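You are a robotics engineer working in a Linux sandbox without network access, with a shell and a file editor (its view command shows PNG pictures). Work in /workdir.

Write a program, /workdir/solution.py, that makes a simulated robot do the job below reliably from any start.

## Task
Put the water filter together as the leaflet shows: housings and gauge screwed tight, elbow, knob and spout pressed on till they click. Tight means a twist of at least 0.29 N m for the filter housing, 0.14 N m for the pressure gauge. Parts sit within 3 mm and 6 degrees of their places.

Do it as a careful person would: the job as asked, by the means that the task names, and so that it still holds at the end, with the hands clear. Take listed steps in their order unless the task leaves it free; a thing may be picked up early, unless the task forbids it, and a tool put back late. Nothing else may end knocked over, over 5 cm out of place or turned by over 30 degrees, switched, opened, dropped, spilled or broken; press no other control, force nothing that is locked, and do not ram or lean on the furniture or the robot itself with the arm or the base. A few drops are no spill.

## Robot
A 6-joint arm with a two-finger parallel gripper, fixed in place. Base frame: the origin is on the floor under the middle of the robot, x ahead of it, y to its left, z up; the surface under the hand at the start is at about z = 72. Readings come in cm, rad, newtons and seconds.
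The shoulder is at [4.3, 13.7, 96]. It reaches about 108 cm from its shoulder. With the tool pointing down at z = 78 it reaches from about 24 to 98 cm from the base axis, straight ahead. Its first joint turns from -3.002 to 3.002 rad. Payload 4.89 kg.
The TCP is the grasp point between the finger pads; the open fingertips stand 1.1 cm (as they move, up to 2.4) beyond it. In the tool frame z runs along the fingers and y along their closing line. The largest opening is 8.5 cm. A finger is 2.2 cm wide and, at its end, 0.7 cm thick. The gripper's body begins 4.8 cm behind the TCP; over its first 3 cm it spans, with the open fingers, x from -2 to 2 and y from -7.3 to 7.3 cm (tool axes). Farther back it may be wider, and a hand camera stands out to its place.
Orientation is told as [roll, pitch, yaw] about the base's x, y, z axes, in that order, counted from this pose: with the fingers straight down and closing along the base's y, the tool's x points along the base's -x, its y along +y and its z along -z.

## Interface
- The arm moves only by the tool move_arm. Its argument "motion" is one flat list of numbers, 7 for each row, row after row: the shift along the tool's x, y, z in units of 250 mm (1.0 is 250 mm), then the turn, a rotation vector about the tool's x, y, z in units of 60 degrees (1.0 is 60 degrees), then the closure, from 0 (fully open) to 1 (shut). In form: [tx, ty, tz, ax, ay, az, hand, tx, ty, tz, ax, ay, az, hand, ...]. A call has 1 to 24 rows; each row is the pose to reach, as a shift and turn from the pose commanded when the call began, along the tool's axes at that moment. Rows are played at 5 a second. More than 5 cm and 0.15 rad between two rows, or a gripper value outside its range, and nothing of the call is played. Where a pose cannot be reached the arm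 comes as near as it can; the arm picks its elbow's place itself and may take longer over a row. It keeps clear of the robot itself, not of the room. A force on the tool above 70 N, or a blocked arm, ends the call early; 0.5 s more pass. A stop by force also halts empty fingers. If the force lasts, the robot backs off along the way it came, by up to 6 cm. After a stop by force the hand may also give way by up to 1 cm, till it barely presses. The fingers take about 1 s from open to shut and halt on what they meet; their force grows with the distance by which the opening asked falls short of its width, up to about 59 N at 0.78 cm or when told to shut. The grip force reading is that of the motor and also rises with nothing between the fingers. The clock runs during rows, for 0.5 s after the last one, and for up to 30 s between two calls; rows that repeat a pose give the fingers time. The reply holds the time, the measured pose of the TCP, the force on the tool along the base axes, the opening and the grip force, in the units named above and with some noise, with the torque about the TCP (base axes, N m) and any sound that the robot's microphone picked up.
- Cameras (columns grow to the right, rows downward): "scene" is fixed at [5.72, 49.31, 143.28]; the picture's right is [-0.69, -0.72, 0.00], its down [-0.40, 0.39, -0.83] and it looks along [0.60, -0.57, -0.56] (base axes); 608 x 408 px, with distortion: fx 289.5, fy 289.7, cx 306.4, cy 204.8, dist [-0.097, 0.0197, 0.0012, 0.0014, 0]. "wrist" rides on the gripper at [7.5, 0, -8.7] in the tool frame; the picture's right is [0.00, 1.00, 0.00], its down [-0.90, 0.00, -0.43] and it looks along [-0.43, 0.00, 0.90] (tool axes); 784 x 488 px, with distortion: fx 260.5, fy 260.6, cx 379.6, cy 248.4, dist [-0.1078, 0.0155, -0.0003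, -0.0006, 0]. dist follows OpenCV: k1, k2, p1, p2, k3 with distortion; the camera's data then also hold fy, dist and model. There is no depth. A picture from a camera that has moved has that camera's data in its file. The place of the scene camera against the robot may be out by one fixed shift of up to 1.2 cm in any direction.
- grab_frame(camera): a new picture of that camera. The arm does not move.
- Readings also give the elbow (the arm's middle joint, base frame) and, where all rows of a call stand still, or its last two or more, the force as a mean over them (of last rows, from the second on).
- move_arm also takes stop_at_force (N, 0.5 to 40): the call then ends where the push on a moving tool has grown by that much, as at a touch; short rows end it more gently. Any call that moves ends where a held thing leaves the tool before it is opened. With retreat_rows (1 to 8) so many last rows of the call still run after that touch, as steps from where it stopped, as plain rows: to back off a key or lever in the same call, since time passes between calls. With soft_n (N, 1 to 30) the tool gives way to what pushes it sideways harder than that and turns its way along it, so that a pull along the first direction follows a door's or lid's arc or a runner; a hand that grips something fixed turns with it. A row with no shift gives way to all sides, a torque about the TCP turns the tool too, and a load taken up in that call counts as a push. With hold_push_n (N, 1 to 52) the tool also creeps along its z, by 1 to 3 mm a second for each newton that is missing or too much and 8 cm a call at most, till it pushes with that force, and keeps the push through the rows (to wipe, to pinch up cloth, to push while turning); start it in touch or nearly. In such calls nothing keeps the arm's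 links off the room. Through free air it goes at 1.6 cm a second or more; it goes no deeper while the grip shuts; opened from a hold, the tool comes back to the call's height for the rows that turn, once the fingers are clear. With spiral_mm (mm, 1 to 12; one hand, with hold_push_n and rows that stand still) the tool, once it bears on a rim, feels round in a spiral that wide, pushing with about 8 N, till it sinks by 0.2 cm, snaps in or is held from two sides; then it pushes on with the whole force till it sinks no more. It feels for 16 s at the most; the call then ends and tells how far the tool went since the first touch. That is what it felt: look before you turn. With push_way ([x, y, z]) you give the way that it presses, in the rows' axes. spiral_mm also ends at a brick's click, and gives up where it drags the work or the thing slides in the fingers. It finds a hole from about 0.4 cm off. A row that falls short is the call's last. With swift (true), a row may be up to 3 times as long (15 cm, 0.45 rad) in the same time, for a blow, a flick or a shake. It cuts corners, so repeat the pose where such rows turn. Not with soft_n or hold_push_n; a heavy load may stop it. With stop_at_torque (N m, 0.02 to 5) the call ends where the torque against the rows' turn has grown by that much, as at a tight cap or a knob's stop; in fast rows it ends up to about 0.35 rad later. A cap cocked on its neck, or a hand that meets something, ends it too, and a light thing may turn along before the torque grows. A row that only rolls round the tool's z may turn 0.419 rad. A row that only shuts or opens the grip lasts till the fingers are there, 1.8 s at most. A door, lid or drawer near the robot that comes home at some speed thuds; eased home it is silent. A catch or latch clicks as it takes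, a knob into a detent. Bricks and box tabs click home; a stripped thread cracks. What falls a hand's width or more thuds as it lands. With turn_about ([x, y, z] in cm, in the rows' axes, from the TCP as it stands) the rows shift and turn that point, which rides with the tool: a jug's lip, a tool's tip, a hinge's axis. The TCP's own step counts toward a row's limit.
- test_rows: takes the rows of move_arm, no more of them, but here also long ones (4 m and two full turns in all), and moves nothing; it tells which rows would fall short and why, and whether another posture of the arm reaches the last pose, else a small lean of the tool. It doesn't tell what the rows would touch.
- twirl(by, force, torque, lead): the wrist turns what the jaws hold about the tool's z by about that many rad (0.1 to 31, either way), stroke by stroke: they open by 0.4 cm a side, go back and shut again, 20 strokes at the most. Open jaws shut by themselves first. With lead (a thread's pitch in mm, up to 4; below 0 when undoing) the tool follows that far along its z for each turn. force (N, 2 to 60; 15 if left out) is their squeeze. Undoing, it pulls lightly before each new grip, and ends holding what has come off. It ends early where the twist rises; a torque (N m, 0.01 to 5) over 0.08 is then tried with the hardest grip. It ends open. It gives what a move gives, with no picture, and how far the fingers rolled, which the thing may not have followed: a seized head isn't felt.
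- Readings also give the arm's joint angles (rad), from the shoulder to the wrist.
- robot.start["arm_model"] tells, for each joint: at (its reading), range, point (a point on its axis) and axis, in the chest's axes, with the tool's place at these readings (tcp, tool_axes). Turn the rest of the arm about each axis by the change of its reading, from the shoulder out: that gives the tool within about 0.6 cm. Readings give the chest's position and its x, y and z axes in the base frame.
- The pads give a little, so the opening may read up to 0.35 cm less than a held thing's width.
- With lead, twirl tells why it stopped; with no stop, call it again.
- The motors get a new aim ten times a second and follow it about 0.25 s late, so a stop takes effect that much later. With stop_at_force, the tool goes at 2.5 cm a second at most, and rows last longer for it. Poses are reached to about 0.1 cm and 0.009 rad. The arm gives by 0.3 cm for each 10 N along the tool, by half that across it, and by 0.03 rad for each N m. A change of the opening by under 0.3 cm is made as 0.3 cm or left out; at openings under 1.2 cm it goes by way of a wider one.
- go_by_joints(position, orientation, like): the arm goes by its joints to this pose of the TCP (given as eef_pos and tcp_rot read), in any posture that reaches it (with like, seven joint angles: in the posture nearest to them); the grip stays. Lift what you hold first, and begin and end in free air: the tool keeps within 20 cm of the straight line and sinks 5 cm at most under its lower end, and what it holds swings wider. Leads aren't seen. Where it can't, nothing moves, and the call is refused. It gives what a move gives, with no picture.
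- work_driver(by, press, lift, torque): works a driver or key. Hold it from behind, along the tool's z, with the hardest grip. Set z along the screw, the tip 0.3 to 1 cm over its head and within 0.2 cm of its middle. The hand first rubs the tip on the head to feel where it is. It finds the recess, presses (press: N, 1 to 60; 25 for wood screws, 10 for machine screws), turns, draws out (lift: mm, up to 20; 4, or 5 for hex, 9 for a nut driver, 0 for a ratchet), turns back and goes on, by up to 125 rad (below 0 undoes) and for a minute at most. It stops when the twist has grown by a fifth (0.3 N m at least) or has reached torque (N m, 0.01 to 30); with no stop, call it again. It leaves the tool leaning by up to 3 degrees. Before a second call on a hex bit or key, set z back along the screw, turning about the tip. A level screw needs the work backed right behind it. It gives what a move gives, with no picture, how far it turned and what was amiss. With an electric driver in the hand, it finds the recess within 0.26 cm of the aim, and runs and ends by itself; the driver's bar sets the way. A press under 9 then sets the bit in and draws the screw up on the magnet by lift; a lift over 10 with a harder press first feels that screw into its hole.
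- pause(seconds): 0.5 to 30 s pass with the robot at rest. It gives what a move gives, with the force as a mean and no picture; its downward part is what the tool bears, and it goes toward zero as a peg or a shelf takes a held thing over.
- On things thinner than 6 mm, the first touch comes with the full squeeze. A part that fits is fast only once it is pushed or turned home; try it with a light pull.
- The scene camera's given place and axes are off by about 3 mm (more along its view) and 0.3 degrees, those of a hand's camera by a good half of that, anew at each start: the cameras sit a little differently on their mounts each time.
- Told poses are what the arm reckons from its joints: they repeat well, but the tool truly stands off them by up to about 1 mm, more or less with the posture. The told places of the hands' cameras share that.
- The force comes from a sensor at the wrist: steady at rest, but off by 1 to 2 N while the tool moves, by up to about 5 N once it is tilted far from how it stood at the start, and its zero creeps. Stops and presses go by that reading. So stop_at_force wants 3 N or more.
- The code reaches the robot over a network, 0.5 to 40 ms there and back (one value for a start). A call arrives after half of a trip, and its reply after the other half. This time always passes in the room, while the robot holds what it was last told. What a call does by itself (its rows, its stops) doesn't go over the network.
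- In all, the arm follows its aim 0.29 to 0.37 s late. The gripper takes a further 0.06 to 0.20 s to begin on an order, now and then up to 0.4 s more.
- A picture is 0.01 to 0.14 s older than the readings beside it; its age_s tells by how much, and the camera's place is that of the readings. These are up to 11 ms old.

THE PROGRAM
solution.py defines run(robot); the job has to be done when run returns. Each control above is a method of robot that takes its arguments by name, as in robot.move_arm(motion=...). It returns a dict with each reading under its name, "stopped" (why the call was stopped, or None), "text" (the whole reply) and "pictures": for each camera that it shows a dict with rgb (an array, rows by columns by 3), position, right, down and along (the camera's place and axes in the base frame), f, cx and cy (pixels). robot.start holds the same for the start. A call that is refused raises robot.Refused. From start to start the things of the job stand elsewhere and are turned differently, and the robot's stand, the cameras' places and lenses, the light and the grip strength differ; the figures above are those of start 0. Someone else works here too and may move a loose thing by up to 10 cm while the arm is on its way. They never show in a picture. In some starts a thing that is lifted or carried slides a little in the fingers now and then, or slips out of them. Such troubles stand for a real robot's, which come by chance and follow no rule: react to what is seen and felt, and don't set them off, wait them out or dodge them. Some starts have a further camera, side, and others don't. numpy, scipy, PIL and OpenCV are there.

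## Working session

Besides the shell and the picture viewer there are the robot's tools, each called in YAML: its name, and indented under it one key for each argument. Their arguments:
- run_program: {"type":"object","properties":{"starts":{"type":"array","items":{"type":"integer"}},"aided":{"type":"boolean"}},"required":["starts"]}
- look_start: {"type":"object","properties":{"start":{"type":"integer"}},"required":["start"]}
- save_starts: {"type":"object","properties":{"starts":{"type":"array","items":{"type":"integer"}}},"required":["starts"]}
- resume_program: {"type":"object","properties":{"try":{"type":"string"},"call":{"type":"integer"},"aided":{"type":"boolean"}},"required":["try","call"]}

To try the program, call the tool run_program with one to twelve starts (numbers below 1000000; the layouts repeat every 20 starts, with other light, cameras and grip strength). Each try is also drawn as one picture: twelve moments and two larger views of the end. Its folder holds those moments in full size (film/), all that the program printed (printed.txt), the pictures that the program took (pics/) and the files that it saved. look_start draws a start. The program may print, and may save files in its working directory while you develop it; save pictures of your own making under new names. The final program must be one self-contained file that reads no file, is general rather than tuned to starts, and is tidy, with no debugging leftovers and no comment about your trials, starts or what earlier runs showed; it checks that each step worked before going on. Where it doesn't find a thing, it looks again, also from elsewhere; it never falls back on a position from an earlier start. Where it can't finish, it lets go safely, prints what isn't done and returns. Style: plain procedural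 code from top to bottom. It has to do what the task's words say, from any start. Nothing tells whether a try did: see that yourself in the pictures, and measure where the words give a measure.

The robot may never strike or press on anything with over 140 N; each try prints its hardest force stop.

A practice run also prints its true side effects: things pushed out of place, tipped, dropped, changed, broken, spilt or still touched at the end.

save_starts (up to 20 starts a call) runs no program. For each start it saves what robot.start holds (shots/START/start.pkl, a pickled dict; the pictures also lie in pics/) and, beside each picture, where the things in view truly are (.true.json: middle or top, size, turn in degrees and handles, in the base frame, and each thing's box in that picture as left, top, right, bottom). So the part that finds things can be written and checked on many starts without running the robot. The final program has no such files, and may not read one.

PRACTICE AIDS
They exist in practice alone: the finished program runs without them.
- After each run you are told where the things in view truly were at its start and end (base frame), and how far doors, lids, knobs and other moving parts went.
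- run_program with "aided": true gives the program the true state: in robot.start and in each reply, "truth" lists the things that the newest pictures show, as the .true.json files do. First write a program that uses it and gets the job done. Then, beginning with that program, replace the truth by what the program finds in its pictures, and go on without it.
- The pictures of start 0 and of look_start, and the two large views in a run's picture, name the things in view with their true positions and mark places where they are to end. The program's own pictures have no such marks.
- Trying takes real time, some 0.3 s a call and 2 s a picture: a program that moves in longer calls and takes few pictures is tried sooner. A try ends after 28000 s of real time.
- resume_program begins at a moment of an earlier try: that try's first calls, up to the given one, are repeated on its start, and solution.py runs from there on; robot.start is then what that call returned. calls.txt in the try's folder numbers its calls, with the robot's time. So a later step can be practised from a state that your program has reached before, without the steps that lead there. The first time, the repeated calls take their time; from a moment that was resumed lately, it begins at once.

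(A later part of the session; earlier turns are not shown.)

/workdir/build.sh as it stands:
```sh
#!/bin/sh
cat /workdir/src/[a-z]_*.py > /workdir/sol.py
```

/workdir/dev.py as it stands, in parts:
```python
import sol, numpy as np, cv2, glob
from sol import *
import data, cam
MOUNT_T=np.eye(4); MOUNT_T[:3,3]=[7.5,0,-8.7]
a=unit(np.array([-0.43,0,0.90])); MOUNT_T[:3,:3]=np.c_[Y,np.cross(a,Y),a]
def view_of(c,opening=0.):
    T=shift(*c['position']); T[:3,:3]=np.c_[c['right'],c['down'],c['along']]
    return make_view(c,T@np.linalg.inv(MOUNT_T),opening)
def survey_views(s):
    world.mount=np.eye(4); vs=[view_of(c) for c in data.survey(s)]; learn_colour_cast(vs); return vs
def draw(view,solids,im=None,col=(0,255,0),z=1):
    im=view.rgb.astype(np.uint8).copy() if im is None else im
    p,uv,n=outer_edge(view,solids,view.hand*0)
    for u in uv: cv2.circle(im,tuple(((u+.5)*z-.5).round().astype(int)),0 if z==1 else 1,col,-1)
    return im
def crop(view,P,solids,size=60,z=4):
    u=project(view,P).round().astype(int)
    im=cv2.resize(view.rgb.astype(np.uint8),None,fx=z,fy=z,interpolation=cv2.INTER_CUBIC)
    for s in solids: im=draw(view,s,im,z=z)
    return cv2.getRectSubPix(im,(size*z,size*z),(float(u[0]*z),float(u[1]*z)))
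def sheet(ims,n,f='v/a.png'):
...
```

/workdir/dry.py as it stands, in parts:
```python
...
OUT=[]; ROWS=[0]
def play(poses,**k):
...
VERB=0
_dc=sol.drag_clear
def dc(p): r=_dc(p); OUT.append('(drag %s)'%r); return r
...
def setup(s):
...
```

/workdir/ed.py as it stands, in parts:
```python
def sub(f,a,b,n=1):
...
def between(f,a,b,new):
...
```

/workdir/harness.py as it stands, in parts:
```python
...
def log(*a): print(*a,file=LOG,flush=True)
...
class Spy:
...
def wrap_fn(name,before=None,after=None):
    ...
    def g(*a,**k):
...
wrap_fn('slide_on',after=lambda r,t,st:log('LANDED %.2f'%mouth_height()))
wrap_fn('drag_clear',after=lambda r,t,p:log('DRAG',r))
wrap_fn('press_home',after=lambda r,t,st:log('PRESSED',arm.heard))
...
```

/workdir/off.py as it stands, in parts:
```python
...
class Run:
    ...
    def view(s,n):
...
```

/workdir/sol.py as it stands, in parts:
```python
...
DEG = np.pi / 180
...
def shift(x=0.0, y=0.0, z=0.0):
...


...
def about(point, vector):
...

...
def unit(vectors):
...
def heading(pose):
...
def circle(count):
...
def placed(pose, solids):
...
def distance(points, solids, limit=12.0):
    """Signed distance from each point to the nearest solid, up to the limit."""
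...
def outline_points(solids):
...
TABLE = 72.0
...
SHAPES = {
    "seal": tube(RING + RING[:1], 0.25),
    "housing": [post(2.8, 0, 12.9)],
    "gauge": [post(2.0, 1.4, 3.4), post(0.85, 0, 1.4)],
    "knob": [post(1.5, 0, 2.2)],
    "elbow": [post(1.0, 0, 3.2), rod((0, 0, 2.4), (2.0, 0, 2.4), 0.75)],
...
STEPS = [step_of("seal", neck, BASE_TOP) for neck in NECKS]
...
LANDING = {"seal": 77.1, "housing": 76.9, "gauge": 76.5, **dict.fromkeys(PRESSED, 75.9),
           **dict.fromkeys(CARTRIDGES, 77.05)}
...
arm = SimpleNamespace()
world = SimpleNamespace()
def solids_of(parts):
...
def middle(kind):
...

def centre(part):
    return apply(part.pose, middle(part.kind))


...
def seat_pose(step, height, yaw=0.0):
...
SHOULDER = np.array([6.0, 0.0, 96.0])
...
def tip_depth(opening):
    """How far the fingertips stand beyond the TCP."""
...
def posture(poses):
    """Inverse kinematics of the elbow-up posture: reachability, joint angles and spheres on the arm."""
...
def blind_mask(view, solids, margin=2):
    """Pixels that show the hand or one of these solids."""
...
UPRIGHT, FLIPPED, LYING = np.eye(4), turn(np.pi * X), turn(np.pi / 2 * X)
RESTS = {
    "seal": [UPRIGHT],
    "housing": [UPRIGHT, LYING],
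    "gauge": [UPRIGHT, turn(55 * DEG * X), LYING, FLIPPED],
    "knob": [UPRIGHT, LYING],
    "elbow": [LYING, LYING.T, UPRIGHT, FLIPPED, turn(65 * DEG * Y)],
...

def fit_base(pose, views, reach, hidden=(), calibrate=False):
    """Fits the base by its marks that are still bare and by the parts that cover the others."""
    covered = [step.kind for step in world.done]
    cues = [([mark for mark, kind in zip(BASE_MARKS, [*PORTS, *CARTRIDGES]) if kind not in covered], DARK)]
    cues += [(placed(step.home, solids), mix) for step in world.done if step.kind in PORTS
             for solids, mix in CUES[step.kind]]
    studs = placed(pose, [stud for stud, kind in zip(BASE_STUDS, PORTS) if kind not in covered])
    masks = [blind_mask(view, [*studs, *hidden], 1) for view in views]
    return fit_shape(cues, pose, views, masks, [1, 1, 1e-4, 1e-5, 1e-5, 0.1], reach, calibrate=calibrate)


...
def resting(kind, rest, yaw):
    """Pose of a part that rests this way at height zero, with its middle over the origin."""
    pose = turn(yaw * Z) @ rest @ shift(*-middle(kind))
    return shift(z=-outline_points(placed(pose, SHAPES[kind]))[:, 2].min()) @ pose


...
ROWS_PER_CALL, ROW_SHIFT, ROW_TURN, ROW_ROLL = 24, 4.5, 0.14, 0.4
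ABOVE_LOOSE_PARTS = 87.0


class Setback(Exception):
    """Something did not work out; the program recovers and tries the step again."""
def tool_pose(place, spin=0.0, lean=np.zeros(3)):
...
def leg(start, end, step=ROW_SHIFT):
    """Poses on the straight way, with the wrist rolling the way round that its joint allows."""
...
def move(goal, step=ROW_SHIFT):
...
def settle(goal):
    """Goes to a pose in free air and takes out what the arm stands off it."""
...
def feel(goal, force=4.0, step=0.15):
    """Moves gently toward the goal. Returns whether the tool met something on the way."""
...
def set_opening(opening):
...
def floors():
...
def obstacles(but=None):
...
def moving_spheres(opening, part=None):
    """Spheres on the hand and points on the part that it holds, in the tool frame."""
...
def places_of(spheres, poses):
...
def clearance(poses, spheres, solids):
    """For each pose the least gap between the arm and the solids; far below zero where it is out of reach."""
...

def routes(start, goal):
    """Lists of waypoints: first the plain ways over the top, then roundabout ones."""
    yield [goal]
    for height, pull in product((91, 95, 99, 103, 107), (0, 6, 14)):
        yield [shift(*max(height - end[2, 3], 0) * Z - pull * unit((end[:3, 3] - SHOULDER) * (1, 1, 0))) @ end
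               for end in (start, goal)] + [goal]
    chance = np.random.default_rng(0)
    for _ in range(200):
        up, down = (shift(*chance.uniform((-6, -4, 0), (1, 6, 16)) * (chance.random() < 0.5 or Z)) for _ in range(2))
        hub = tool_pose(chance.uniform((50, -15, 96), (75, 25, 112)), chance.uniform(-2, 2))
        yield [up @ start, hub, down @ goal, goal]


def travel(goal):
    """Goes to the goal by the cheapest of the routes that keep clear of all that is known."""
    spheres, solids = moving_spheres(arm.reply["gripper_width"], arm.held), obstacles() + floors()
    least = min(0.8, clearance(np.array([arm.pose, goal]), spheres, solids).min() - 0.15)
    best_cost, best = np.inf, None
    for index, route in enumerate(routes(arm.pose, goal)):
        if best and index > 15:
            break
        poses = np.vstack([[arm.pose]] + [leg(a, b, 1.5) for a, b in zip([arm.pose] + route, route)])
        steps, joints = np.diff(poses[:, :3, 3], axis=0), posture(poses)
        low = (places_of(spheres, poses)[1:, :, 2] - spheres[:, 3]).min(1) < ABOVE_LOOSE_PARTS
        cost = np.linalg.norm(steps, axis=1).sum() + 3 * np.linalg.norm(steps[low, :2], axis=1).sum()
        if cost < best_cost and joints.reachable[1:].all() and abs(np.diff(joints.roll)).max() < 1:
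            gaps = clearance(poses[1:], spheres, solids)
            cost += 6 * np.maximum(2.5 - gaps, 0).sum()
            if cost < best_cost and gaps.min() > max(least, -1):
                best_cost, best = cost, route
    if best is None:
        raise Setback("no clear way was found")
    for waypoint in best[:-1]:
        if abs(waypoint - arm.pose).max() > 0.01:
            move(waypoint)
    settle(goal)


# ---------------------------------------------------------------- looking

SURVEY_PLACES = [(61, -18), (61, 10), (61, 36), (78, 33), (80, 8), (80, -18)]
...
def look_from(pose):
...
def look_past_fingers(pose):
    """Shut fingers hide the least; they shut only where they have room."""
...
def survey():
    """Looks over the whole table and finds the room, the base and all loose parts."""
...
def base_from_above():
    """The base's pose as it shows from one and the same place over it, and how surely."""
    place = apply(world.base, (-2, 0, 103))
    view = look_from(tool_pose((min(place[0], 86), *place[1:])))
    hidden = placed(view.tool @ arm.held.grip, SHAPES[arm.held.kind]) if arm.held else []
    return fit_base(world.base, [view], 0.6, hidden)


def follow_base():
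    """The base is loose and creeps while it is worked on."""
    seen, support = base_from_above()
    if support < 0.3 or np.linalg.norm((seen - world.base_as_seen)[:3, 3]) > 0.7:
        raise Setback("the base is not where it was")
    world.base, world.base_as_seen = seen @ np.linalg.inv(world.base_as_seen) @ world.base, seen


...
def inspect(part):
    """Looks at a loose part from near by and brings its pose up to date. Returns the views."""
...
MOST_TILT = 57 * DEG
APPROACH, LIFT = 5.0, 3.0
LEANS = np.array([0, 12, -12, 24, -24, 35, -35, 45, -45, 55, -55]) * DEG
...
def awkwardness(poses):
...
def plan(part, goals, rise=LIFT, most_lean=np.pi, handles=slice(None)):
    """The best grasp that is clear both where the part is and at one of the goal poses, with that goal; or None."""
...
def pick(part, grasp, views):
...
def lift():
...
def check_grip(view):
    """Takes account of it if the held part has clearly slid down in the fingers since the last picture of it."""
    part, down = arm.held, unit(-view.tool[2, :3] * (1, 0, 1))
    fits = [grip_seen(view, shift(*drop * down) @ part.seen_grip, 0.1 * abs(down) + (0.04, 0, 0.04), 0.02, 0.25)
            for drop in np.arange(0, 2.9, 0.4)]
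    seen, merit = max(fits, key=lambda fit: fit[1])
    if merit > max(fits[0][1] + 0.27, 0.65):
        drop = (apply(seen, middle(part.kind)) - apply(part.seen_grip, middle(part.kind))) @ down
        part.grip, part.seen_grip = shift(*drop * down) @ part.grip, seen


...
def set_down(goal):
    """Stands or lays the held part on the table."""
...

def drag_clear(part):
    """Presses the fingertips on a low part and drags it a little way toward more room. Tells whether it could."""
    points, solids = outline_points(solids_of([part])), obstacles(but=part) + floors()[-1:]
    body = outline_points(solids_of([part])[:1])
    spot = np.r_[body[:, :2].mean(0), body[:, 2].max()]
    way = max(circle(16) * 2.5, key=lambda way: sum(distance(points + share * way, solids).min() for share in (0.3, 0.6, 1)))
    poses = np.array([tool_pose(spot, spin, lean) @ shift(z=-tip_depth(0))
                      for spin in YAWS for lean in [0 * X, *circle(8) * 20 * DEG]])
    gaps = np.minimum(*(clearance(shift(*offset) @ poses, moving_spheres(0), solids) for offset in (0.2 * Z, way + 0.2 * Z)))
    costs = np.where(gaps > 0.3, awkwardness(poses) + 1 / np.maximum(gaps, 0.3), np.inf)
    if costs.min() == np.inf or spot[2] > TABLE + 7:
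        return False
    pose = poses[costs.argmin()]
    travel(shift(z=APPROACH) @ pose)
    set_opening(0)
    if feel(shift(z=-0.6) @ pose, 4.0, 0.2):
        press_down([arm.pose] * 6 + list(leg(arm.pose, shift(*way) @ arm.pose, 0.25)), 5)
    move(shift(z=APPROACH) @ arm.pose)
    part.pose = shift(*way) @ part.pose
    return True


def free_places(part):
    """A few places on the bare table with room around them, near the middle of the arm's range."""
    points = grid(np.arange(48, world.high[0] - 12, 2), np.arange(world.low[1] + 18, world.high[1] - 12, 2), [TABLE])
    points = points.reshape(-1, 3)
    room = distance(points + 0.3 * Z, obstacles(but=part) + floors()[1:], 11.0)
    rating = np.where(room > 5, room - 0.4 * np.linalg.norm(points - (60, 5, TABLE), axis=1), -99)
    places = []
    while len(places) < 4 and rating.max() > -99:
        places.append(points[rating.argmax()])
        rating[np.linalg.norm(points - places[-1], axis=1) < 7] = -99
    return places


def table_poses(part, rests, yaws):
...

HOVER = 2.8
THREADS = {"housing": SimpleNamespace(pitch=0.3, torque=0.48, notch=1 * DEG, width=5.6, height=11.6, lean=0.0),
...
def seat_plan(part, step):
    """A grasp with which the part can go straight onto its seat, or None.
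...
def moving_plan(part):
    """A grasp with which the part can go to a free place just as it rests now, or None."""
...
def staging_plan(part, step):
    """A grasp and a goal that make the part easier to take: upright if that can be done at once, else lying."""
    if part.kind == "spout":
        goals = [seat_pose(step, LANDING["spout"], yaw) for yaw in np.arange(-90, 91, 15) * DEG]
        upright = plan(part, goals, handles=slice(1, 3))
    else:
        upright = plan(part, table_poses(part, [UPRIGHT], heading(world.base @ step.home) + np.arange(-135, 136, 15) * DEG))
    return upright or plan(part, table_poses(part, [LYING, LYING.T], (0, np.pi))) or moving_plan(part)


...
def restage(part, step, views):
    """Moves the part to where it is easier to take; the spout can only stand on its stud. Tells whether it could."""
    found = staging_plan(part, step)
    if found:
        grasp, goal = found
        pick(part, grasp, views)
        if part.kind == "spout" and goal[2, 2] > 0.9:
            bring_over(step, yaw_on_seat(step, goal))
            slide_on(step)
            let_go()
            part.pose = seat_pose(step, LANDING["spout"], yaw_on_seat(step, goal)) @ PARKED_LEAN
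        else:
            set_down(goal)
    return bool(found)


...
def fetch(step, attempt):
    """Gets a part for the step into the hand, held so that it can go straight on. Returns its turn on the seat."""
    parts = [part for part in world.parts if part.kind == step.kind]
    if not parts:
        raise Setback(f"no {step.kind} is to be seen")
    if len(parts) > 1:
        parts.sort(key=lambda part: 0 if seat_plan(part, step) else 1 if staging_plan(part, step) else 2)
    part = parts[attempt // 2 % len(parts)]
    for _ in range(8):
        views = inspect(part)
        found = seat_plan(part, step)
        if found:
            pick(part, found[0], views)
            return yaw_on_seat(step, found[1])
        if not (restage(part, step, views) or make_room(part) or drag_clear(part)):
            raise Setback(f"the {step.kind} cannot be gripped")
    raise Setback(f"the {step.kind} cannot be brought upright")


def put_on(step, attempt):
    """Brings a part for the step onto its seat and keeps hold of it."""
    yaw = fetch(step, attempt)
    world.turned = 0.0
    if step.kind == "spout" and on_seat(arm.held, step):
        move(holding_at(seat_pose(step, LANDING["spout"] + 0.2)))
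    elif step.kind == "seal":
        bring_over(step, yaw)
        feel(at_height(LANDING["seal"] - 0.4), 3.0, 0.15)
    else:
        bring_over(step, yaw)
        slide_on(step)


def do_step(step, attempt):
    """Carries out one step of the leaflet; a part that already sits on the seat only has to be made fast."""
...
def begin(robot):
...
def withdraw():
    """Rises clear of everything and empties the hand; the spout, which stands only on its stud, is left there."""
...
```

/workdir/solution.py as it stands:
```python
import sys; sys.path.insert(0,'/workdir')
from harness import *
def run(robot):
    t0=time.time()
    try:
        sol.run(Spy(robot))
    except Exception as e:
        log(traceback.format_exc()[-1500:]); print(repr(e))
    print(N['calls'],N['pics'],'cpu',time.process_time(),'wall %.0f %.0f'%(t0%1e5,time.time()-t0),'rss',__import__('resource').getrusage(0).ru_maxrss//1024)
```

```bash
cd /workdir && cat > e1.py <<'EOF'
from ed import *
between('g','def drag_clear','def free_places','''def push_clear(part):
    """Pushes a low part a little way toward more room with the shut fingertips. Tells whether it could."""
    own, solids, spheres = solids_of([part]), obstacles(but=part), moving_spheres(0)
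    points, body = outline_points(own), outline_points(own[:1])
    top, bottom = body[:, 2].max(), body[:, 2].min()
    hands = np.array([tool_pose(body.mean(0) * (1, 1, 0) + height * Z, spin, lean) @ shift(z=-tip_depth(0))
                      for height in (top - 0.8, max(top - 1.4, bottom + 0.5), (top + bottom) / 2)
                      for spin in YAWS for lean in [0 * X, *circle(8) * 20 * DEG, *circle(8) * 40 * DEG]])
    ways = circle(16) * PUSH
    room = sum(distance(points + share * ways[:, None], solids + floors()[-1:]).min(1) for share in (0.3, 0.6, 1))
    for way in ways[np.argsort(-room + CHANCE.normal(0, 0.3, len(ways)))[:7]] if top < TABLE + 7 else []:
        poses = hands.copy()
        for _ in range(30):
            poses[clearance(poses, spheres, own) < 0.3, :3, 3] -= 0.3 * unit(way)
        gaps = np.min([clearance(shift(*offset) @ poses, spheres, solids + floors())
                       for offset in (0 * Z, way / 2, way, 2 * Z, APPROACH * Z)], 0)
        stand_off = np.linalg.norm((poses - hands)[:, :3, 3], axis=1)
        costs = np.where(gaps > 0.2, awkwardness(poses) + 0.3 / np.maximum(gaps, 0.2) + stand_off, np.inf)
        if costs.min() < np.inf:
            pose = poses[costs.argmin()]
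            set_opening(0)
            travel(shift(z=APPROACH) @ pose)
            if feel(pose, 4.0, 0.3):
                move(shift(z=0.15) @ arm.pose)
            feel(shift(*way) @ arm.pose, 6.0, 0.3)
            move(shift(*APPROACH * Z - 0.2 * way) @ arm.pose)
            part.pose = shift(*0.8 * way) @ part.pose
            return True
    return False


''')
sub('g','APPROACH, LIFT = 5.0, 3.0','APPROACH, LIFT, PUSH = 5.0, 3.0, 3.3')
sub('i','drag_clear','push_clear')
sub('harness.py',"wrap_fn('drag_clear'","wrap_fn('push_clear'")
sub('dry.py','drag_clear','push_clear',2)
sub('e','ABOVE_LOOSE_PARTS = 87.0\n','ABOVE_LOOSE_PARTS = 87.0\nCHANCE = np.random.default_rng(0)\n')
between('e','def routes','@@' if 0 else '', '''def routes(start, goal):
    """The plain ways over the top, each a list of waypoints."""
    return [[goal]] + [[shift(*max(height - end[2, 3], 0) * Z - pull * unit((end[:3, 3] - SHOULDER) * (1, 1, 0))) @ end
                        for end in (start, goal)] + [goal]
                       for height, pull in product((80, 83, 87, 91, 95, 99, 103, 107), (0, 6, 14))]


def roundabout_route(start, goal):
    up, down = (shift(*CHANCE.uniform((-6, -4, 0), (1, 6, 16)) * (CHANCE.random() < 0.5 or Z)) for _ in range(2))
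    return [up @ start, tool_pose(CHANCE.uniform((50, -15, 96), (75, 25, 112)), CHANCE.uniform(-2, 2)), down @ goal, goal]


def travel(goal):
    """Goes to the goal by the cheapest of the routes that keep clear of all that is known.

    The empty hand goes high over the loose parts; a part is carried low, with room below it in case it slides.
    """
    spheres, solids = moving_spheres(arm.reply["gripper_width"], arm.held), obstacles() + floors()
    least = min(0.8, clearance(np.array([arm.pose, goal]), spheres, solids).min() - 0.15)
    plain, best_cost, best = routes(arm.pose, goal), np.inf, None
    for index, route in enumerate(plain + [roundabout_route(arm.pose, goal) for _ in range(200)]):
        if best and index >= len(plain):
            break
        poses = np.vstack([[arm.pose]] + [leg(a, b, 1.5) for a, b in zip([arm.pose] + route, route)])
        steps, joints = np.diff(poses[:, :3, 3], axis=0), posture(poses)
        lowest = (places_of(spheres, poses)[1:, :, 2] - spheres[:, 3]).min(1)
        toll = 0.1 * (lowest - TABLE) if arm.held else 3 * (lowest < ABOVE_LOOSE_PARTS)
        cost = np.linalg.norm(steps, axis=1).sum() + toll @ np.linalg.norm(steps[:, :2], axis=1)
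        if cost < best_cost and joints.reachable[1:].all() and abs(np.diff(joints.roll)).max() < 1:
            gaps = clearance(poses[1:], spheres, solids)
            cost += 6 * np.maximum((4.5 if arm.held else 2.5) - gaps, 0).sum()
            if cost < best_cost and gaps.min() > max(least, -1):
                best_cost, best = cost, route
    if best is None:
        raise Setback("no clear way was found")
    for waypoint in best[:-1]:
        if abs(waypoint - arm.pose).max() > 0.01:
            move(waypoint, 3.0 if arm.held else ROW_SHIFT)
    settle(goal)


''')
sub('h','''    lift()
    follow_base()
''','''    lift()
''')
sub('i','''    yaw = fetch(step, attempt)
''','''    follow_base()
    yaw = fetch(step, attempt)
''')
sub('f','''    hidden = placed(view.tool @ arm.held.grip, SHAPES[arm.held.kind]) if arm.held else []
    return fit_base(world.base, [view], 0.6, hidden)''','''    return fit_base(world.base, [view], 0.6)''')
sub('f','view = look_from(tool_pose((min(place[0], 86), *place[1:])))','view = look_past_fingers(tool_pose((min(place[0], 86), *place[1:])))')
sub('d','def fit_base(pose, views, reach, hidden=(), calibrate=False)','def fit_base(pose, views, reach, calibrate=False)')
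sub('d','blind_mask(view, [*studs, *hidden], 1)','blind_mask(view, studs, 1)')
sub('h','HOVER = 2.8','HOVER = 3.5')
sub('g','np.arange(0, 2.9, 0.4)','np.arange(0, 4.1, 0.4)')
sub('g','if merit > max(fits[0][1] + 0.27, 0.65):','if merit > max(fits[0][1] + 0.27, 0.65) and part.kind != "spout":')
sub('i','''    return upright or plan(part, table_poses(part, [LYING, LYING.T], (0, np.pi))) or moving_plan(part)''','''    lying = table_poses(part, [LYING, LYING.T], (0, np.pi))
    just_over = [shift(z=0.7) @ pose for pose in lying if abs(part.pose[2, 2]) > 0.7]
    return upright or plan(part, lying) or plan(part, just_over) or moving_plan(part)''')
EOF
python e1.py && ./build.sh && cat > dry2.py <<'EOF'
"""all rests of all kinds, at free places"""
import sys; sys.argv=sys.argv[:1]+['none']+sys.argv[1:]
__name__='x'; exec(open('dry.py').read())
sol.feel=lambda g,*a: not play([g])
rng=np.random.default_rng(int(sys.argv[2]))
for s in map(int,sys.argv[2:]):
    setup(s); saved=pickle.dumps(world.parts)
    for kind in ['carbon','housing','gauge','knob','elbow']:
      rests=RESTS[kind]+([FLIPPED] if kind in('knob','housing') else [])
      for ri,rest in enumerate(rests):
        n=[st.kind for st in STEPS].index(kind); world.done=STEPS[:n]; world.parts=[p for p in pickle.loads(saved) if p.kind in [st.kind for st in STEPS[n:]]]
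        part=[p for p in world.parts if p.kind==kind][0]; world.parts=[p for p in world.parts if p.kind!=kind or p is part]
        place=free_places(part)[rng.integers(3)]; part.pose=shift(*place)@resting(kind,rest,rng.uniform(0,7))
        OUT.clear(); arm.held=None; play([tool_pose((58,10,106))])
        try: sol.do_step(STEPS[n],0); r='ok'
        except Setback as e: r='**%s'%e
        print(s,kind,ri,r,' '.join(o for o in OUT if '(' in o)[:100],flush=True)
EOF
export OMP_NUM_THREADS=1; (python dry2.py 2 > v/o1 2>&1 & python dry2.py 7 > v/o2 2>&1; wait); cat v/o1 v/o2
```

```text
2 carbon 0 ok 
2 carbon 1 ok (down U[84 -15])
2 housing 0 ok 
2 housing 1 ok (down U[48 15])
2 housing 2 ok (down L[48 14]) (down U[58 17])
2 gauge 0 ok 
2 gauge 1 ok 
2 gauge 2 ok (down U[54 13])
2 gauge 3 ok (down L[48 3]) (down U[54 13])
2 knob 0 ok 
2 knob 1 ok 
2 knob 2 **the knob cannot be brought upright (down L[54 13]) (down L[54 13]) (down L[54 13]) (down L[54 13]) (down L[54 13]) (down L[54 13]) (dow
2 elbow 0 ok 
2 elbow 1 ok (down U[48 1])
2 elbow 2 ok 
2 elbow 3 ok (down L[48 3]) (down U[54 6])
2 elbow 4 ok (down U[54 14])
7 carbon 0 ok 
7 carbon 1 ok (down U[52 16])
7 housing 0 ok 
7 housing 1 ok (down U[52 16])
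7 housing 2 ok (down L[54 -0]) (down U[52 16])
7 gauge 0 ok 
7 gauge 1 ok 
7 gauge 2 ok (down U[52 16])
7 gauge 3 ok (down L[54 -8]) (down U[52 16])
7 knob 0 ok 
7 knob 1 ok 
7 knob 2 ok (down L[54 -8])
7 elbow 0 ok 
7 elbow 1 ok (down L[56 -2]) (down U[56 -1])
7 elbow 2 ok 
7 elbow 3 ok (down L[56 -2]) (down U[56 -1])
7 elbow 4 ok (down U[56 -1])
```

```bash
cd /workdir && cat > e1.py <<'EOF'
from ed import *
between('i','def staging_plan','def yaw_on_seat','''def table_plan(part, rests, yaws):
    """A grasp and a goal on the table; where the fingers are in the way, the part is let go just over it."""
    goals = table_poses(part, rests, yaws)
    return plan(part, goals) or plan(part, [shift(z=0.7) @ goal for goal in goals])


def staging_plan(part, step):
    """A grasp and a goal that make the part easier to take: upright if that can be done at once, else lying."""
    turns = np.arange(-135, 136, 15) * DEG
    if part.kind == "spout":
        upright = plan(part, [seat_pose(step, LANDING["spout"], yaw) for yaw in turns[3:-3]], handles=slice(1, 3))
    else:
        upright = table_plan(part, [UPRIGHT], heading(world.base @ step.home) + turns)
    return upright or table_plan(part, [LYING, LYING.T], (0, np.pi)) or moving_plan(part)


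''')
EOF
python e1.py && ./build.sh; sed -i "s/\['carbon','housing','gauge','knob','elbow'\]/['gauge','knob','elbow']/" dry2.py; export OMP_NUM_THREADS=1; (python dry2.py 2 4 > v/o1 2>&1 & python dry2.py 9 18 > v/o2 2>&1; wait); cat v/o1 v/o2 | tr '\n' ';'
cat > dev2.py <<'EOF'
import sys; sys.path.insert(0,'/workdir')
from harness import *
def run(robot):
    try:
        order=[11,10]; STEPS[:]=[STEPS[i] for i in order]+[s for i,s in enumerate(STEPS) if i not in order]
        sol.begin(Spy(robot)); sol.survey()
        try: sol.do_step(STEPS[0],0)
        except Setback as e: log('PRINT',e); sol.withdraw()
        part=[p for p in world.parts if p.kind=='knob'][0]
        for rests,yaws in (([UPRIGHT],YAWS),([LYING],(0,np.pi)),([FLIPPED],YAWS)):
            views=sol.inspect(part); keep=part.pose
            found=sol.table_plan(part,rests,yaws)
            sol.pick(part,found[0],views); sol.set_down(found[1]); keep=part.pose
        views=sol.inspect(part)
    except Exception as e:
        log(traceback.format_exc()[-1500:]); print(repr(e))
EOF
cp dev2.py solution.py
```

```text
2 gauge 0 ok ;2 gauge 1 ok ;2 gauge 2 ok (down U[48 1]);2 gauge 3 ok (down L[48 -0]) (down U[48 1]);2 knob 0 ok ;2 knob 1 ok ;2 knob 2 ok (down L[48 0]);2 elbow 0 ok ;2 elbow 1 ok (down U[54 6]);2 elbow 2 ok ;2 elbow 3 ok (down L[54 4]) (down U[48 1]);2 elbow 4 ok (down U[54 14]);4 gauge 0 ok ;4 gauge 1 ok ;4 gauge 2 ok (down U[60 1]);4 gauge 3 ok (down L[54 -2]) (down U[60 1]);4 knob 0 ok ;4 knob 1 ok ;4 knob 2 ok (down L[54 -5]);4 elbow 0 ok ;4 elbow 1 ok (down U[54 -4]);4 elbow 2 ok ;4 elbow 3 ok (down L[54 -2]) (down U[54 -3]);4 elbow 4 ok (down U[54 -4]);9 gauge 0 ok ;9 gauge 1 ok (down U[52 6]);9 gauge 2 ok (down U[56 -0]);9 gauge 3 ok (down L[56 -2]) (down U[56 -0]);9 knob 0 ok ;9 knob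 1 ok ;9 knob 2 ok (down L[56 -1]);9 elbow 0 ok ;9 elbow 1 ok (down U[56 0]);9 elbow 2 ok ;9 elbow 3 ok (down L[56 1]);9 elbow 4 ok (down U[58 10]);18 gauge 0 ok ;18 gauge 1 ok (down U[58 5]);18 gauge 2 ok (down U[54 -9]);18 gauge 3 ok (down L[48 -7]) (down U[54 -9]);18 knob 0 ok ;18 knob 1 ok ;18 knob 2 ok (down L[48 -7]);18 elbow 0 ok ;18 elbow 1 ok (down L[54 -8]) (down U[54 -1]);18 elbow 2 ok ;18 elbow 3 ok (down L[58 4]) (down L[48 -7]) (down U[54 -10]);18 elbow 4 ok (down U[58 5]);
```

```bash
cd /workdir && python - <<'EOF'
from ed import *
sub('dev2.py','''            views=sol.inspect(part); keep=part.pose
''','''            keep=part.pose; views=sol.inspect(part)
            if part.pose[:3,2]@keep[:3,2]<0: part.pose=part.pose@about(middle('knob'),np.pi*X)
''')
sub('dev2.py','(([UPRIGHT],YAWS),([LYING],(0,np.pi))','(([LYING],(0,np.pi))')
sub('dev2.py','''            sol.pick(part,found[0],views)''','''            if not found: break
            sol.pick(part,found[0],views)''')
EOF
cp dev2.py solution.py
```

```text
(no output)
```

run_program:
  starts: [38,28]
  aided: true

```text
start 38: the program ran to its end; ended at 411 s after 247 calls; force stops 0; side effects: none; picture: runs/032_start38/film.png
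truly, at the start (base frame, cm): filter base middle [72.2, -6.6, 75.4], turned -90.0 degrees; housing seal middle [59.2, 29.5, 73.6], turned -90.0 degrees; sediment cartridge middle [59.3, -53.0, 77.2], turned 143.0 degrees; housing seal middle [59.2, 22.4, 73.6], turned -90.0 degrees; carbon cartridge middle [71.2, -42.8, 77.8], turned -90.0 degrees; housing seal middle [59.2, 15.3, 73.6], turned -90.0 degrees; softener cartridge middle [57.2, -17.0, 77.2], turned -168.0 degrees; filter housing middle [71.2, 29.9, 79.0], turned -90.0 degrees; filter housing middle [67.2, 22.4, 79.0], turned -90.0 degrees; filter housing middle [47.1, -9.8, 74.8], turned 33.0 degrees; inlet elbow middle [65.5, -44.8, 73.5], turned 80.0 degrees; pressure gauge middle [63.3, -28.0, 74.3], turned -18.0 degrees; valve knob middle [76.9, -31.6, 73.7], turned 118.0 degrees; swan spout middle [77.0, -49.4, 72.8], turned 6.0 degrees; leaflet middle [90.0, -3.7, 85.3], turned -89.0 degrees; draining tray middle [63.7, -35.6, 72.9], turned -90.0 degrees
truly, at the end (base frame, cm): filter base middle [72.2, -6.6, 75.4], turned -90.0 degrees; housing seal middle [59.2, 29.5, 73.6], turned -90.0 degrees; sediment cartridge middle [59.3, -53.0, 77.2], turned 143.0 degrees; housing seal middle [59.2, 22.4, 73.6], turned -90.0 degrees; carbon cartridge middle [71.2, -42.8, 77.8], turned -90.0 degrees; housing seal middle [59.2, 15.3, 73.6], turned -90.0 degrees; softener cartridge middle [57.2, -17.0, 77.2], turned -168.0 degrees; filter housing middle [71.2, 29.9, 79.0], turned -90.0 degrees; filter housing middle [67.2, 22.4, 79.0], turned -90.0 degrees; filter housing middle [47.1, -9.8, 74.8], turned 33.0 degrees; inlet elbow middle [57.8, -7.4, 72.9], turned 0.0 degrees; pressure gauge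 middle [63.3, -28.0, 74.3], turned -18.0 degrees; valve knob middle [76.9, -31.6, 73.7], turned 118.0 degrees; swan spout middle [77.0, -49.4, 72.8], turned 6.0 degrees; draining tray middle [63.7, -35.6, 72.9], turned -90.0 degrees; leaflet middle [90.0, -3.7, 85.3], turned -89.0 degrees

start 28: the program ran to its end; ended at 296 s after 169 calls; force stops 0; side effects: none; picture: runs/032_start28/film.png
truly, at the start (base frame, cm): filter base middle [81.4, 14.2, 75.4], turned -89.0 degrees; housing seal middle [68.5, 50.2, 73.6], turned -95.0 degrees; sediment cartridge middle [69.0, 8.1, 77.2], turned -180.0 degrees; housing seal middle [67.9, 43.1, 73.6], turned -95.0 degrees; carbon cartridge middle [81.2, -21.1, 77.8], turned -39.0 degrees; housing seal middle [67.3, 36.0, 73.6], turned -95.0 degrees; softener cartridge middle [61.2, 13.9, 77.2], turned -96.0 degrees; filter housing middle [80.5, 49.6, 79.0], turned -95.0 degrees; filter housing middle [75.9, 42.5, 79.0], turned -95.0 degrees; filter housing middle [53.5, 22.7, 74.8], turned 75.0 degrees; inlet elbow middle [99.2, -7.7, 72.9], turned 27.0 degrees; pressure gauge middle [75.1, -7.2, 74.3], turned -113.0 degrees; valve knob middle [95.3, -14.2, 73.1], turned -60.0 degrees; swan spout middle [78.5, -30.5, 73.4], turned 144.0 degrees; draining tray middle [72.7, -17.3, 72.9], turned -94.0 degrees
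truly, at the end (base frame, cm): filter base middle [81.4, 14.2, 75.4], turned -89.0 degrees; housing seal middle [68.5, 50.2, 73.6], turned -95.0 degrees; sediment cartridge middle [69.0, 8.1, 77.2], turned -180.0 degrees; housing seal middle [67.9, 43.1, 73.6], turned -95.0 degrees; carbon cartridge middle [81.2, -21.1, 77.8], turned -39.0 degrees; housing seal middle [67.3, 36.0, 73.6], turned -95.0 degrees; softener cartridge middle [61.2, 13.9, 77.2], turned -96.0 degrees; filter housing middle [80.5, 49.6, 79.0], turned -95.0 degrees; filter housing middle [75.9, 42.5, 79.0], turned -95.0 degrees; filter housing middle [53.5, 22.7, 74.8], turned 75.0 degrees; inlet elbow middle [76.8, 25.9, 77.4], turned -88.0 degrees; pressure gauge middle [75.1, -7.2, 74.3], turned -113.0 degrees; valve knob middle [95.3, -14.2, 73.1], turned -60.0 degrees; swan spout middle [78.5, -30.5, 73.4], turned 144.0 degrees; leaflet middle [99.8, 18.1, 85.3], turned -90.0 degrees; draining tray middle [72.7, -17.3, 72.9], turned -94.0 degrees
```

```bash
cd /workdir && for s in 38 28; do ./L 032_start$s | cut -c1-150 | grep -v 'PLAN none' | head -50; done
```

```text
/workdir/runs/032_start38
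BASE sup 0.88 seen [72.22 -6.63] 0.07 known [72.26 -6.61] 0.04 ([72.2, -6.6], -90.0)
SURVEY 35s base [72.26 -6.61] 0.04 ([72.2, -6.6, 75.4], -90.0) mount [0.01 0.11 -0.23] [-0.17 0.05 -0.02]
   soft2.10 knob2.17 elbo2.17 hous2.46 hous1.66 hous1.83 carb1.88 seal2.15 seal2.14 seal2.12 sedi1.58 gaug1.99 spou1.30
STEP 0 elbow call 36 cpu 35
BASE sup 0.88 seen [72.21 -6.64] 0.04 known [72.26 -6.61] 0.04 ([72.2, -6.6], -90.0)
INSPECT 1s elbow c[65.39 -44.69 73.48] tilt 92.6 head -101.4 ERR[-0.11 0.11 -0.02] ttilt 90.0 tyaw 80.0 merit 2.19 sup 0.63 agr 0.78 [18, 19, 20]
DRAG True
INSPECT 1s elbow c[65.44 -43.08 73.50] tilt 93.7 head -96.9 ERR[-0.06 0.12 0.00] ttilt 90.0 tyaw 85.0 merit 2.29 sup 0.69 agr 0.81 [21, 22, 23]
DRAG True
INSPECT 1s elbow c[65.52 -40.68 73.54] tilt 94.3 head -94.6 ERR[-0.08 0.12 0.04] ttilt 90.0 tyaw 87.0 merit 2.31 sup 0.71 agr 0.81 [24, 25, 26]
PLAN 0.1s hold [0.65 0.00 2.40] cost 0.84 tilt 13 spin -5 -> [58.50 -5.80 73.00] tilt 16 spin -90
HOVER True elbow c[65.53 -40.68 73.55] tilt 94.9 head -93.9 ERR[-0.07 0.12 0.05] ttilt 90.0 tyaw 87.0 sup 0.71 agr 0.84/0.83 27
REF elbow c[65.52 -40.72 73.55] tilt 94.9 head -93.9 ERR[-0.08 0.18 0.05] ttilt 90.0 tyaw 86.0 w 3.28
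GRIP 29 kept elbow c[57.96 -7.39 76.07] tilt 90.0 head -180.0 ERR[0.16 0.11 -0.03] ttilt 85.0 tyaw 0.0
INSPECT 2s elbow c[57.78 -7.45 72.93] tilt 91.1 head 177.8 ERR[0.08 0.05 0.03] ttilt 90.0 tyaw -1.0 merit 2.22 sup 0.63 agr 0.79 [30, 31, 32]
PLAN 0.0s hold [0.65 0.00 2.40] cost 0.32 tilt 0 spin -92 -> [58.50 -5.80 73.00] tilt 1 spin -90
HOVER True elbow c[57.80 -7.45 72.89] tilt 91.5 head 178.3 ERR[0.10 0.05 -0.01] ttilt 90.0 tyaw -1.0 sup 0.63 agr 0.88/0.84 33
REF elbow c[57.87 -7.46 72.89] tilt 91.5 head 178.3 ERR[0.17 0.04 -0.01] ttilt 90.0 tyaw -1.0 w 3.33
GRIP 35 kept elbow c[58.07 -7.35 75.99] tilt 89.6 head 180.0 ERR[0.07 0.05 -0.01] ttilt 88.0 tyaw 1.0
INSPECT 2s elbow c[57.93 -7.40 72.91] tilt 90.9 head 179.1 ERR[0.03 -0.00 0.01] ttilt 90.0 tyaw 1.0 merit 2.24 sup 0.63 agr 0.80 [36, 37, 38]
PLAN 0.1s hold [0.65 0.00 2.40] cost 0.57 tilt 0 spin -91 -> [58.50 -5.80 73.00] tilt 1 spin -90
HOVER True elbow c[57.95 -7.40 72.86] tilt 91.6 head 179.5 ERR[0.05 -0.00 -0.04] ttilt 90.0 tyaw 1.0 sup 0.63 agr 0.87/0.85 39
REF elbow c[57.95 -7.40 72.86] tilt 91.6 head 179.5 ERR[0.15 -0.00 -0.04] ttilt 90.0 tyaw 0.0 w 3.33
GRIP 41 kept elbow c[57.98 -7.39 75.97] tilt 90.0 head -180.0 ERR[0.08 0.01 -0.13] ttilt 89.0 tyaw 1.0
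INSPECT 2s elbow c[57.92 -7.38 72.90] tilt 90.6 head 178.2 ERR[0.02 0.02 0.00] ttilt 90.0 tyaw 0.0 merit 2.23 sup 0.62 agr 0.80 [42, 43, 44]
PLAN 0.1s hold [0.65 0.00 2.40] cost 0.57 tilt 0 spin -92 -> [58.50 -5.80 73.00] tilt 1 spin -90
HOVER True elbow c[57.93 -7.40 72.88] tilt 90.6 head 178.8 ERR[0.03 0.00 -0.02] ttilt 90.0 tyaw 0.0 sup 0.62 agr 0.89/0.85 45
REF elbow c[57.96 -7.40 72.88] tilt 90.6 head 178.8 ERR[0.16 0.00 -0.02] ttilt 90.0 tyaw 0.0 w 3.33
GRIP 47 kept elbow c[58.01 -7.45 75.94] tilt 89.9 head 179.8 ERR[0.11 0.05 -0.06] ttilt 89.0 tyaw 1.0
INSPECT 2s elbow c[57.94 -7.47 72.94] tilt 91.0 head 178.9 ERR[0.04 0.03 0.04] ttilt 90.0 tyaw 1.0 merit 2.23 sup 0.62 agr 0.80 [48, 49, 50]
PLAN 0.0s hold [0.65 0.00 2.40] cost 0.32 tilt 0 spin -91 -> [58.50 -5.80 73.00] tilt 1 spin -90
HOVER True elbow c[57.96 -7.47 72.90] tilt 91.4 head 179.2 ERR[0.06 0.03 -0.00] ttilt 90.0 tyaw 1.0 sup 0.62 agr 0.88/0.84 51
REF elbow c[57.97 -7.47 72.90] tilt 91.4 head 179.2 ERR[0.17 0.03 -0.00] ttilt 90.0 tyaw -1.0 w 3.33
GRIP 53 kept elbow c[57.99 -7.31 76.00] tilt 89.8 head -179.8 ERR[0.09 0.09 -0.10] ttilt 88.0 tyaw 0.0
INSPECT 2s elbow c[57.91 -7.31 72.90] tilt 90.5 head 177.8 ERR[0.01 0.09 0.00] ttilt 90.0 tyaw 0.0 merit 2.23 sup 0.62 agr 0.79 [54, 55, 56]
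PLAN 0.0s hold [0.65 0.00 2.40] cost 0.32 tilt 0 spin -92 -> [58.50 -5.80 73.00] tilt 0 spin -90
HOVER True elbow c[57.93 -7.32 72.86] tilt 90.6 head 178.3 ERR[0.03 0.08 -0.04] ttilt 90.0 tyaw 0.0 sup 0.63 agr 0.88/0.85 57
REF elbow c[57.94 -7.32 72.86] tilt 90.6 head 178.3 ERR[0.14 -0.02 -0.04] ttilt 90.0 tyaw -1.0 w 3.33
GRIP 59 kept elbow c[58.00 -7.38 75.95] tilt 89.9 head 179.8 ERR[0.10 0.02 -0.05] ttilt 90.0 tyaw 1.0
PRINT the elbow cannot be brought upright
WITHDRAW call 232 held None
INSPECT 1s knob c[76.87 -31.56 73.68] tilt 0.0 head -0.0 ERR[-0.03 0.04 -0.02] ttilt 0.0 tyaw 118.0 merit 2.21 sup 0.58 agr 0.83 [60, 61, 62]
INSPECT 1s knob c[76.89 -31.58 73.67] tilt 0.0 head -0.0 ERR[-0.01 0.02 -0.03] ttilt 0.0 tyaw 118.0 merit 2.21 sup 0.58 agr 0.83 [63, 64, 65]
/workdir/runs/032_start28
BASE sup 0.87 seen [81.36 14.31] 1.01 known [81.41 14.26] 0.97 ([81.4, 14.2], -89.0)
SURVEY 36s base [81.41 14.26] 0.97 ([81.4, 14.2, 75.4], -89.0) mount [-0.01 0.21 -0.33] [-0.10 0.10 -0.12]
   soft1.89 knob2.04 elbo2.01 hous2.26 hous1.33 hous1.41 carb1.87 seal1.82 seal1.77 seal1.76 sedi1.48 gaug1.84 spou1.45
STEP 0 elbow call 35 cpu 36
BASE sup 0.85 seen [81.38 14.34] 0.99 known [81.41 14.26] 0.97 ([81.4, 14.2], -89.0)
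INSPECT 2s elbow c[99.22 -7.50 72.80] tilt 90.0 head -157.1 ERR[0.02 0.20 -0.10] ttilt 90.0 tyaw 27.0 merit 2.17 sup 0.56 agr 0.79 [19, 20, 21]
DRAG True
INSPECT 1s elbow c[100.85 -9.65 72.74] tilt 90.2 head -153.4 ERR[0.15 0.25 -0.16] ttilt 90.0 tyaw 27.0 merit 2.07 sup 0.50 agr 0.78 [22, 23, 24]
PLAN 0.2s hold [0.00 0.00 1.60] cost 3.20 tilt 12 spin 27 -> [48.50 12.76 73.00] tilt 11 spin -0
HOVER True elbow c[100.89 -9.68 72.69] tilt 91.4 head -154.1 ERR[0.19 0.22 -0.21] ttilt 90.0 tyaw 27.0 sup 0.51 agr 0.81/0.80 25
REF elbow c[100.87 -9.62 72.69] tilt 91.4 head -154.1 ERR[0.17 0.18 -0.21] ttilt 90.0 tyaw 27.0 w 3.25
GRIP 27 kept elbow c[47.93 11.16 76.06] tilt 90.0 head -179.9 ERR[0.23 0.06 -0.34] ttilt 89.0 tyaw 1.0
INSPECT 1s elbow c[47.67 11.35 72.93] tilt 90.8 head 177.8 ERR[0.07 0.25 0.03] ttilt 90.0 tyaw 1.0 merit 2.09 sup 0.53 agr 0.80 [28, 29, 30]
PLAN 0.2s hold [0.65 0.00 2.40] cost 1.17 tilt 35 spin 88 -> [47.88 -1.32 72.00] tilt 56 spin -14
HOVER True elbow c[47.73 11.34 72.99] tilt 91.2 head 176.8 ERR[0.13 0.24 0.09] ttilt 90.0 tyaw 1.0 sup 0.54 agr 0.74/0.78 31
REF elbow c[47.70 11.35 72.99] tilt 91.2 head 176.8 ERR[0.20 0.15 0.09] ttilt 90.0 tyaw -1.0 w 3.31
GRIP 33 kept elbow c[47.93 -0.82 76.60] tilt 0.3 head 76.1 ERR[-0.07 -0.02 -0.10] ttilt 2.0 tyaw -97.0
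INSPECT 1s elbow c[47.96 -0.79 73.59] tilt 0.0 head 80.7 ERR[-0.04 0.01 -0.01] ttilt 0.0 tyaw -98.0 merit 2.18 sup 0.60 agr 0.79 [34, 35, 36]
PLAN 0.1s hold [0.65 0.00 2.40] cost 0.76 tilt 0 spin -9 -> [76.75 25.41 75.90] tilt 0 spin 1
HOVER True elbow c[47.96 -0.79 73.58] tilt 0.0 head 81.2 ERR[-0.04 0.01 -0.02] ttilt 0.0 tyaw -98.0 sup 0.63 agr 0.84/0.82 37
REF elbow c[47.96 -0.76 73.58] tilt 0.0 head 81.2 ERR[-0.04 -0.06 -0.02] ttilt 1.0 tyaw -98.0 w 3.28
GRIP 39 kept elbow c[76.72 25.95 82.02] tilt 0.3 head 90.7 ERR[-0.08 -0.15 -0.08] ttilt 1.0 tyaw -88.0
NOTE 138 6 None [0.40 -0.30 2.00] stopped in row 2: it sank and bears again, or is h
LANDED 75.92
NOTE 150 None snap [-8.70 -3.30 27.30] 
PRESSED snap
INSPECT 1s knob c[95.18 -14.08 73.08] tilt 0.0 head -0.0 ERR[-0.12 0.12 -0.02] ttilt 0.0 tyaw -60.0 merit 2.28 sup 0.60 agr 0.83 [40, 41, 42]
INSPECT 1s knob c[95.11 -14.07 73.07] tilt 0.0 head -0.0 ERR[-0.19 0.13 -0.03] ttilt 0.0 tyaw -60.0 merit 2.25 sup 0.59 agr 0.83 [43, 44, 45]
```

```bash
cd /workdir
cat > e1.py <<'EOF'
from ed import *
between('i','def table_plan','def yaw_on_seat','''def table_plan(part, goals):
    """A grasp and a goal on the table; where the fingers are in the way, the part is let go just over it."""
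    return plan(part, goals) or plan(part, [shift(z=0.7) @ goal for goal in goals])


def upright_plan(part, step):
    """A grasp and a goal that stand the part up, or None. The spout can only stand on its stud."""
    turns = np.arange(-135, 136, 15) * DEG
    if part.kind == "spout":
        return plan(part, [seat_pose(step, LANDING["spout"], yaw) for yaw in turns[3:-3]], handles=slice(1, 3))
    return table_plan(part, table_poses(part, [UPRIGHT], heading(world.base @ step.home) + turns))


def leads_on(part, step, pose):
    """Whether the part, were it at this pose, could be put on or stood up in one go."""
    now, part.pose = part.pose, pose
    found = seat_plan(part, step) or upright_plan(part, step)
    part.pose = now
    return bool(found)


def lying_plan(part, step):
    """A grasp and a goal that lay the part down so that it can be stood up next, or None."""
    for yaws in ((0, np.pi), (np.pi / 2, -np.pi / 2), YAWS[3::6]):
        goals, useless = table_poses(part, [LYING, LYING.T], yaws), part.pose
        while True:
            goals = [goal for goal in goals if (abs(goal - useless) > (0.3, 0.3, 0.3, 2)).any()]
            found = table_plan(part, goals)
            if not found:
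                break
            if leads_on(part, step, shift(z=TABLE - lowest_point(part.kind, found[1])) @ found[1]):
                return found
            useless = found[1]
    return None


''')
sub('i','''    """Moves the part to where it is easier to take; the spout can only stand on its stud. Tells whether it could."""
    found = staging_plan(part, step)''','''    """Moves the part to where it is easier to take. Tells whether it could."""
    found = upright_plan(part, step) or lying_plan(part, step) or moving_plan(part)''')
sub('i','1 if staging_plan(part, step) else 2','1 if upright_plan(part, step) else 2 if moving_plan(part) else 3')
sub('d','''    return shift(z=-outline_points(placed(pose, SHAPES[kind]))[:, 2].min()) @ pose''','''    return shift(z=-lowest_point(kind, pose)) @ pose''')
sub('a','''def centre(part):''','''def lowest_point(kind, pose):
    return outline_points(placed(pose, SHAPES[kind]))[:, 2].min()


def centre(part):''')
between('dev2.py','        for rests,yaws in','        views=sol.inspect(part)\n    except','''        for rests,yaws in (([UPRIGHT],YAWS),([LYING,LYING.T],(0,np.pi)),([FLIPPED],YAWS)):
            keep=part.pose; views=sol.inspect(part)
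            if part.pose[:3,2]@keep[:3,2]<0: part.pose=part.pose@about(middle('knob'),np.pi*X)
            found=sol.table_plan(part,table_poses(part,rests,yaws))
            if not found: break
            sol.pick(part,found[0],views); sol.set_down(found[1])
''')
EOF
python e1.py && ./build.sh && cp dev2.py solution.py && cat dev2.py && export OMP_NUM_THREADS=1 && (python dry2.py 2 > v/o1 2>&1 & python dry2.py 18 > v/o2 2>&1; wait); cat v/o1 v/o2 | tr '\n' ';'
```

```text
import sys; sys.path.insert(0,'/workdir')
from harness import *
def run(robot):
    try:
        order=[11,10]; STEPS[:]=[STEPS[i] for i in order]+[s for i,s in enumerate(STEPS) if i not in order]
        sol.begin(Spy(robot)); sol.survey()
        try: sol.do_step(STEPS[0],0)
        except Setback as e: log('PRINT',e); sol.withdraw()
        part=[p for p in world.parts if p.kind=='knob'][0]
        for rests,yaws in (([UPRIGHT],YAWS),([LYING,LYING.T],(0,np.pi)),([FLIPPED],YAWS)):
            keep=part.pose; views=sol.inspect(part)
            if part.pose[:3,2]@keep[:3,2]<0: part.pose=part.pose@about(middle('knob'),np.pi*X)
            found=sol.table_plan(part,table_poses(part,rests,yaws))
            if not found: break
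            sol.pick(part,found[0],views); sol.set_down(found[1])
        views=sol.inspect(part)
    except Exception as e:
        log(traceback.format_exc()[-1500:]); print(repr(e))
2 gauge 0 ok ;2 gauge 1 ok ;2 gauge 2 ok (down U[48 1]);2 gauge 3 ok (down L[48 -0]) (down U[48 1]);2 knob 0 ok ;2 knob 1 ok ;2 knob 2 ok (down L[48 0]);2 elbow 0 ok ;2 elbow 1 ok (down U[54 6]);2 elbow 2 ok ;2 elbow 3 ok (down L[54 4]) (down U[48 1]);2 elbow 4 ok (down U[54 14]);18 gauge 0 ok ;18 gauge 1 ok ;18 gauge 2 ok (down U[58 5]);18 gauge 3 ok (down L[48 -7]) (down U[54 -9]);18 knob 0 ok ;18 knob 1 ok ;18 knob 2 ok (down L[48 -7]);18 elbow 0 ok (down L[54 -11]);18 elbow 1 ok (down U[48 -6]);18 elbow 2 ok ;18 elbow 3 ok (down L[48 -7]);18 elbow 4 ok (down U[58 5]);
```

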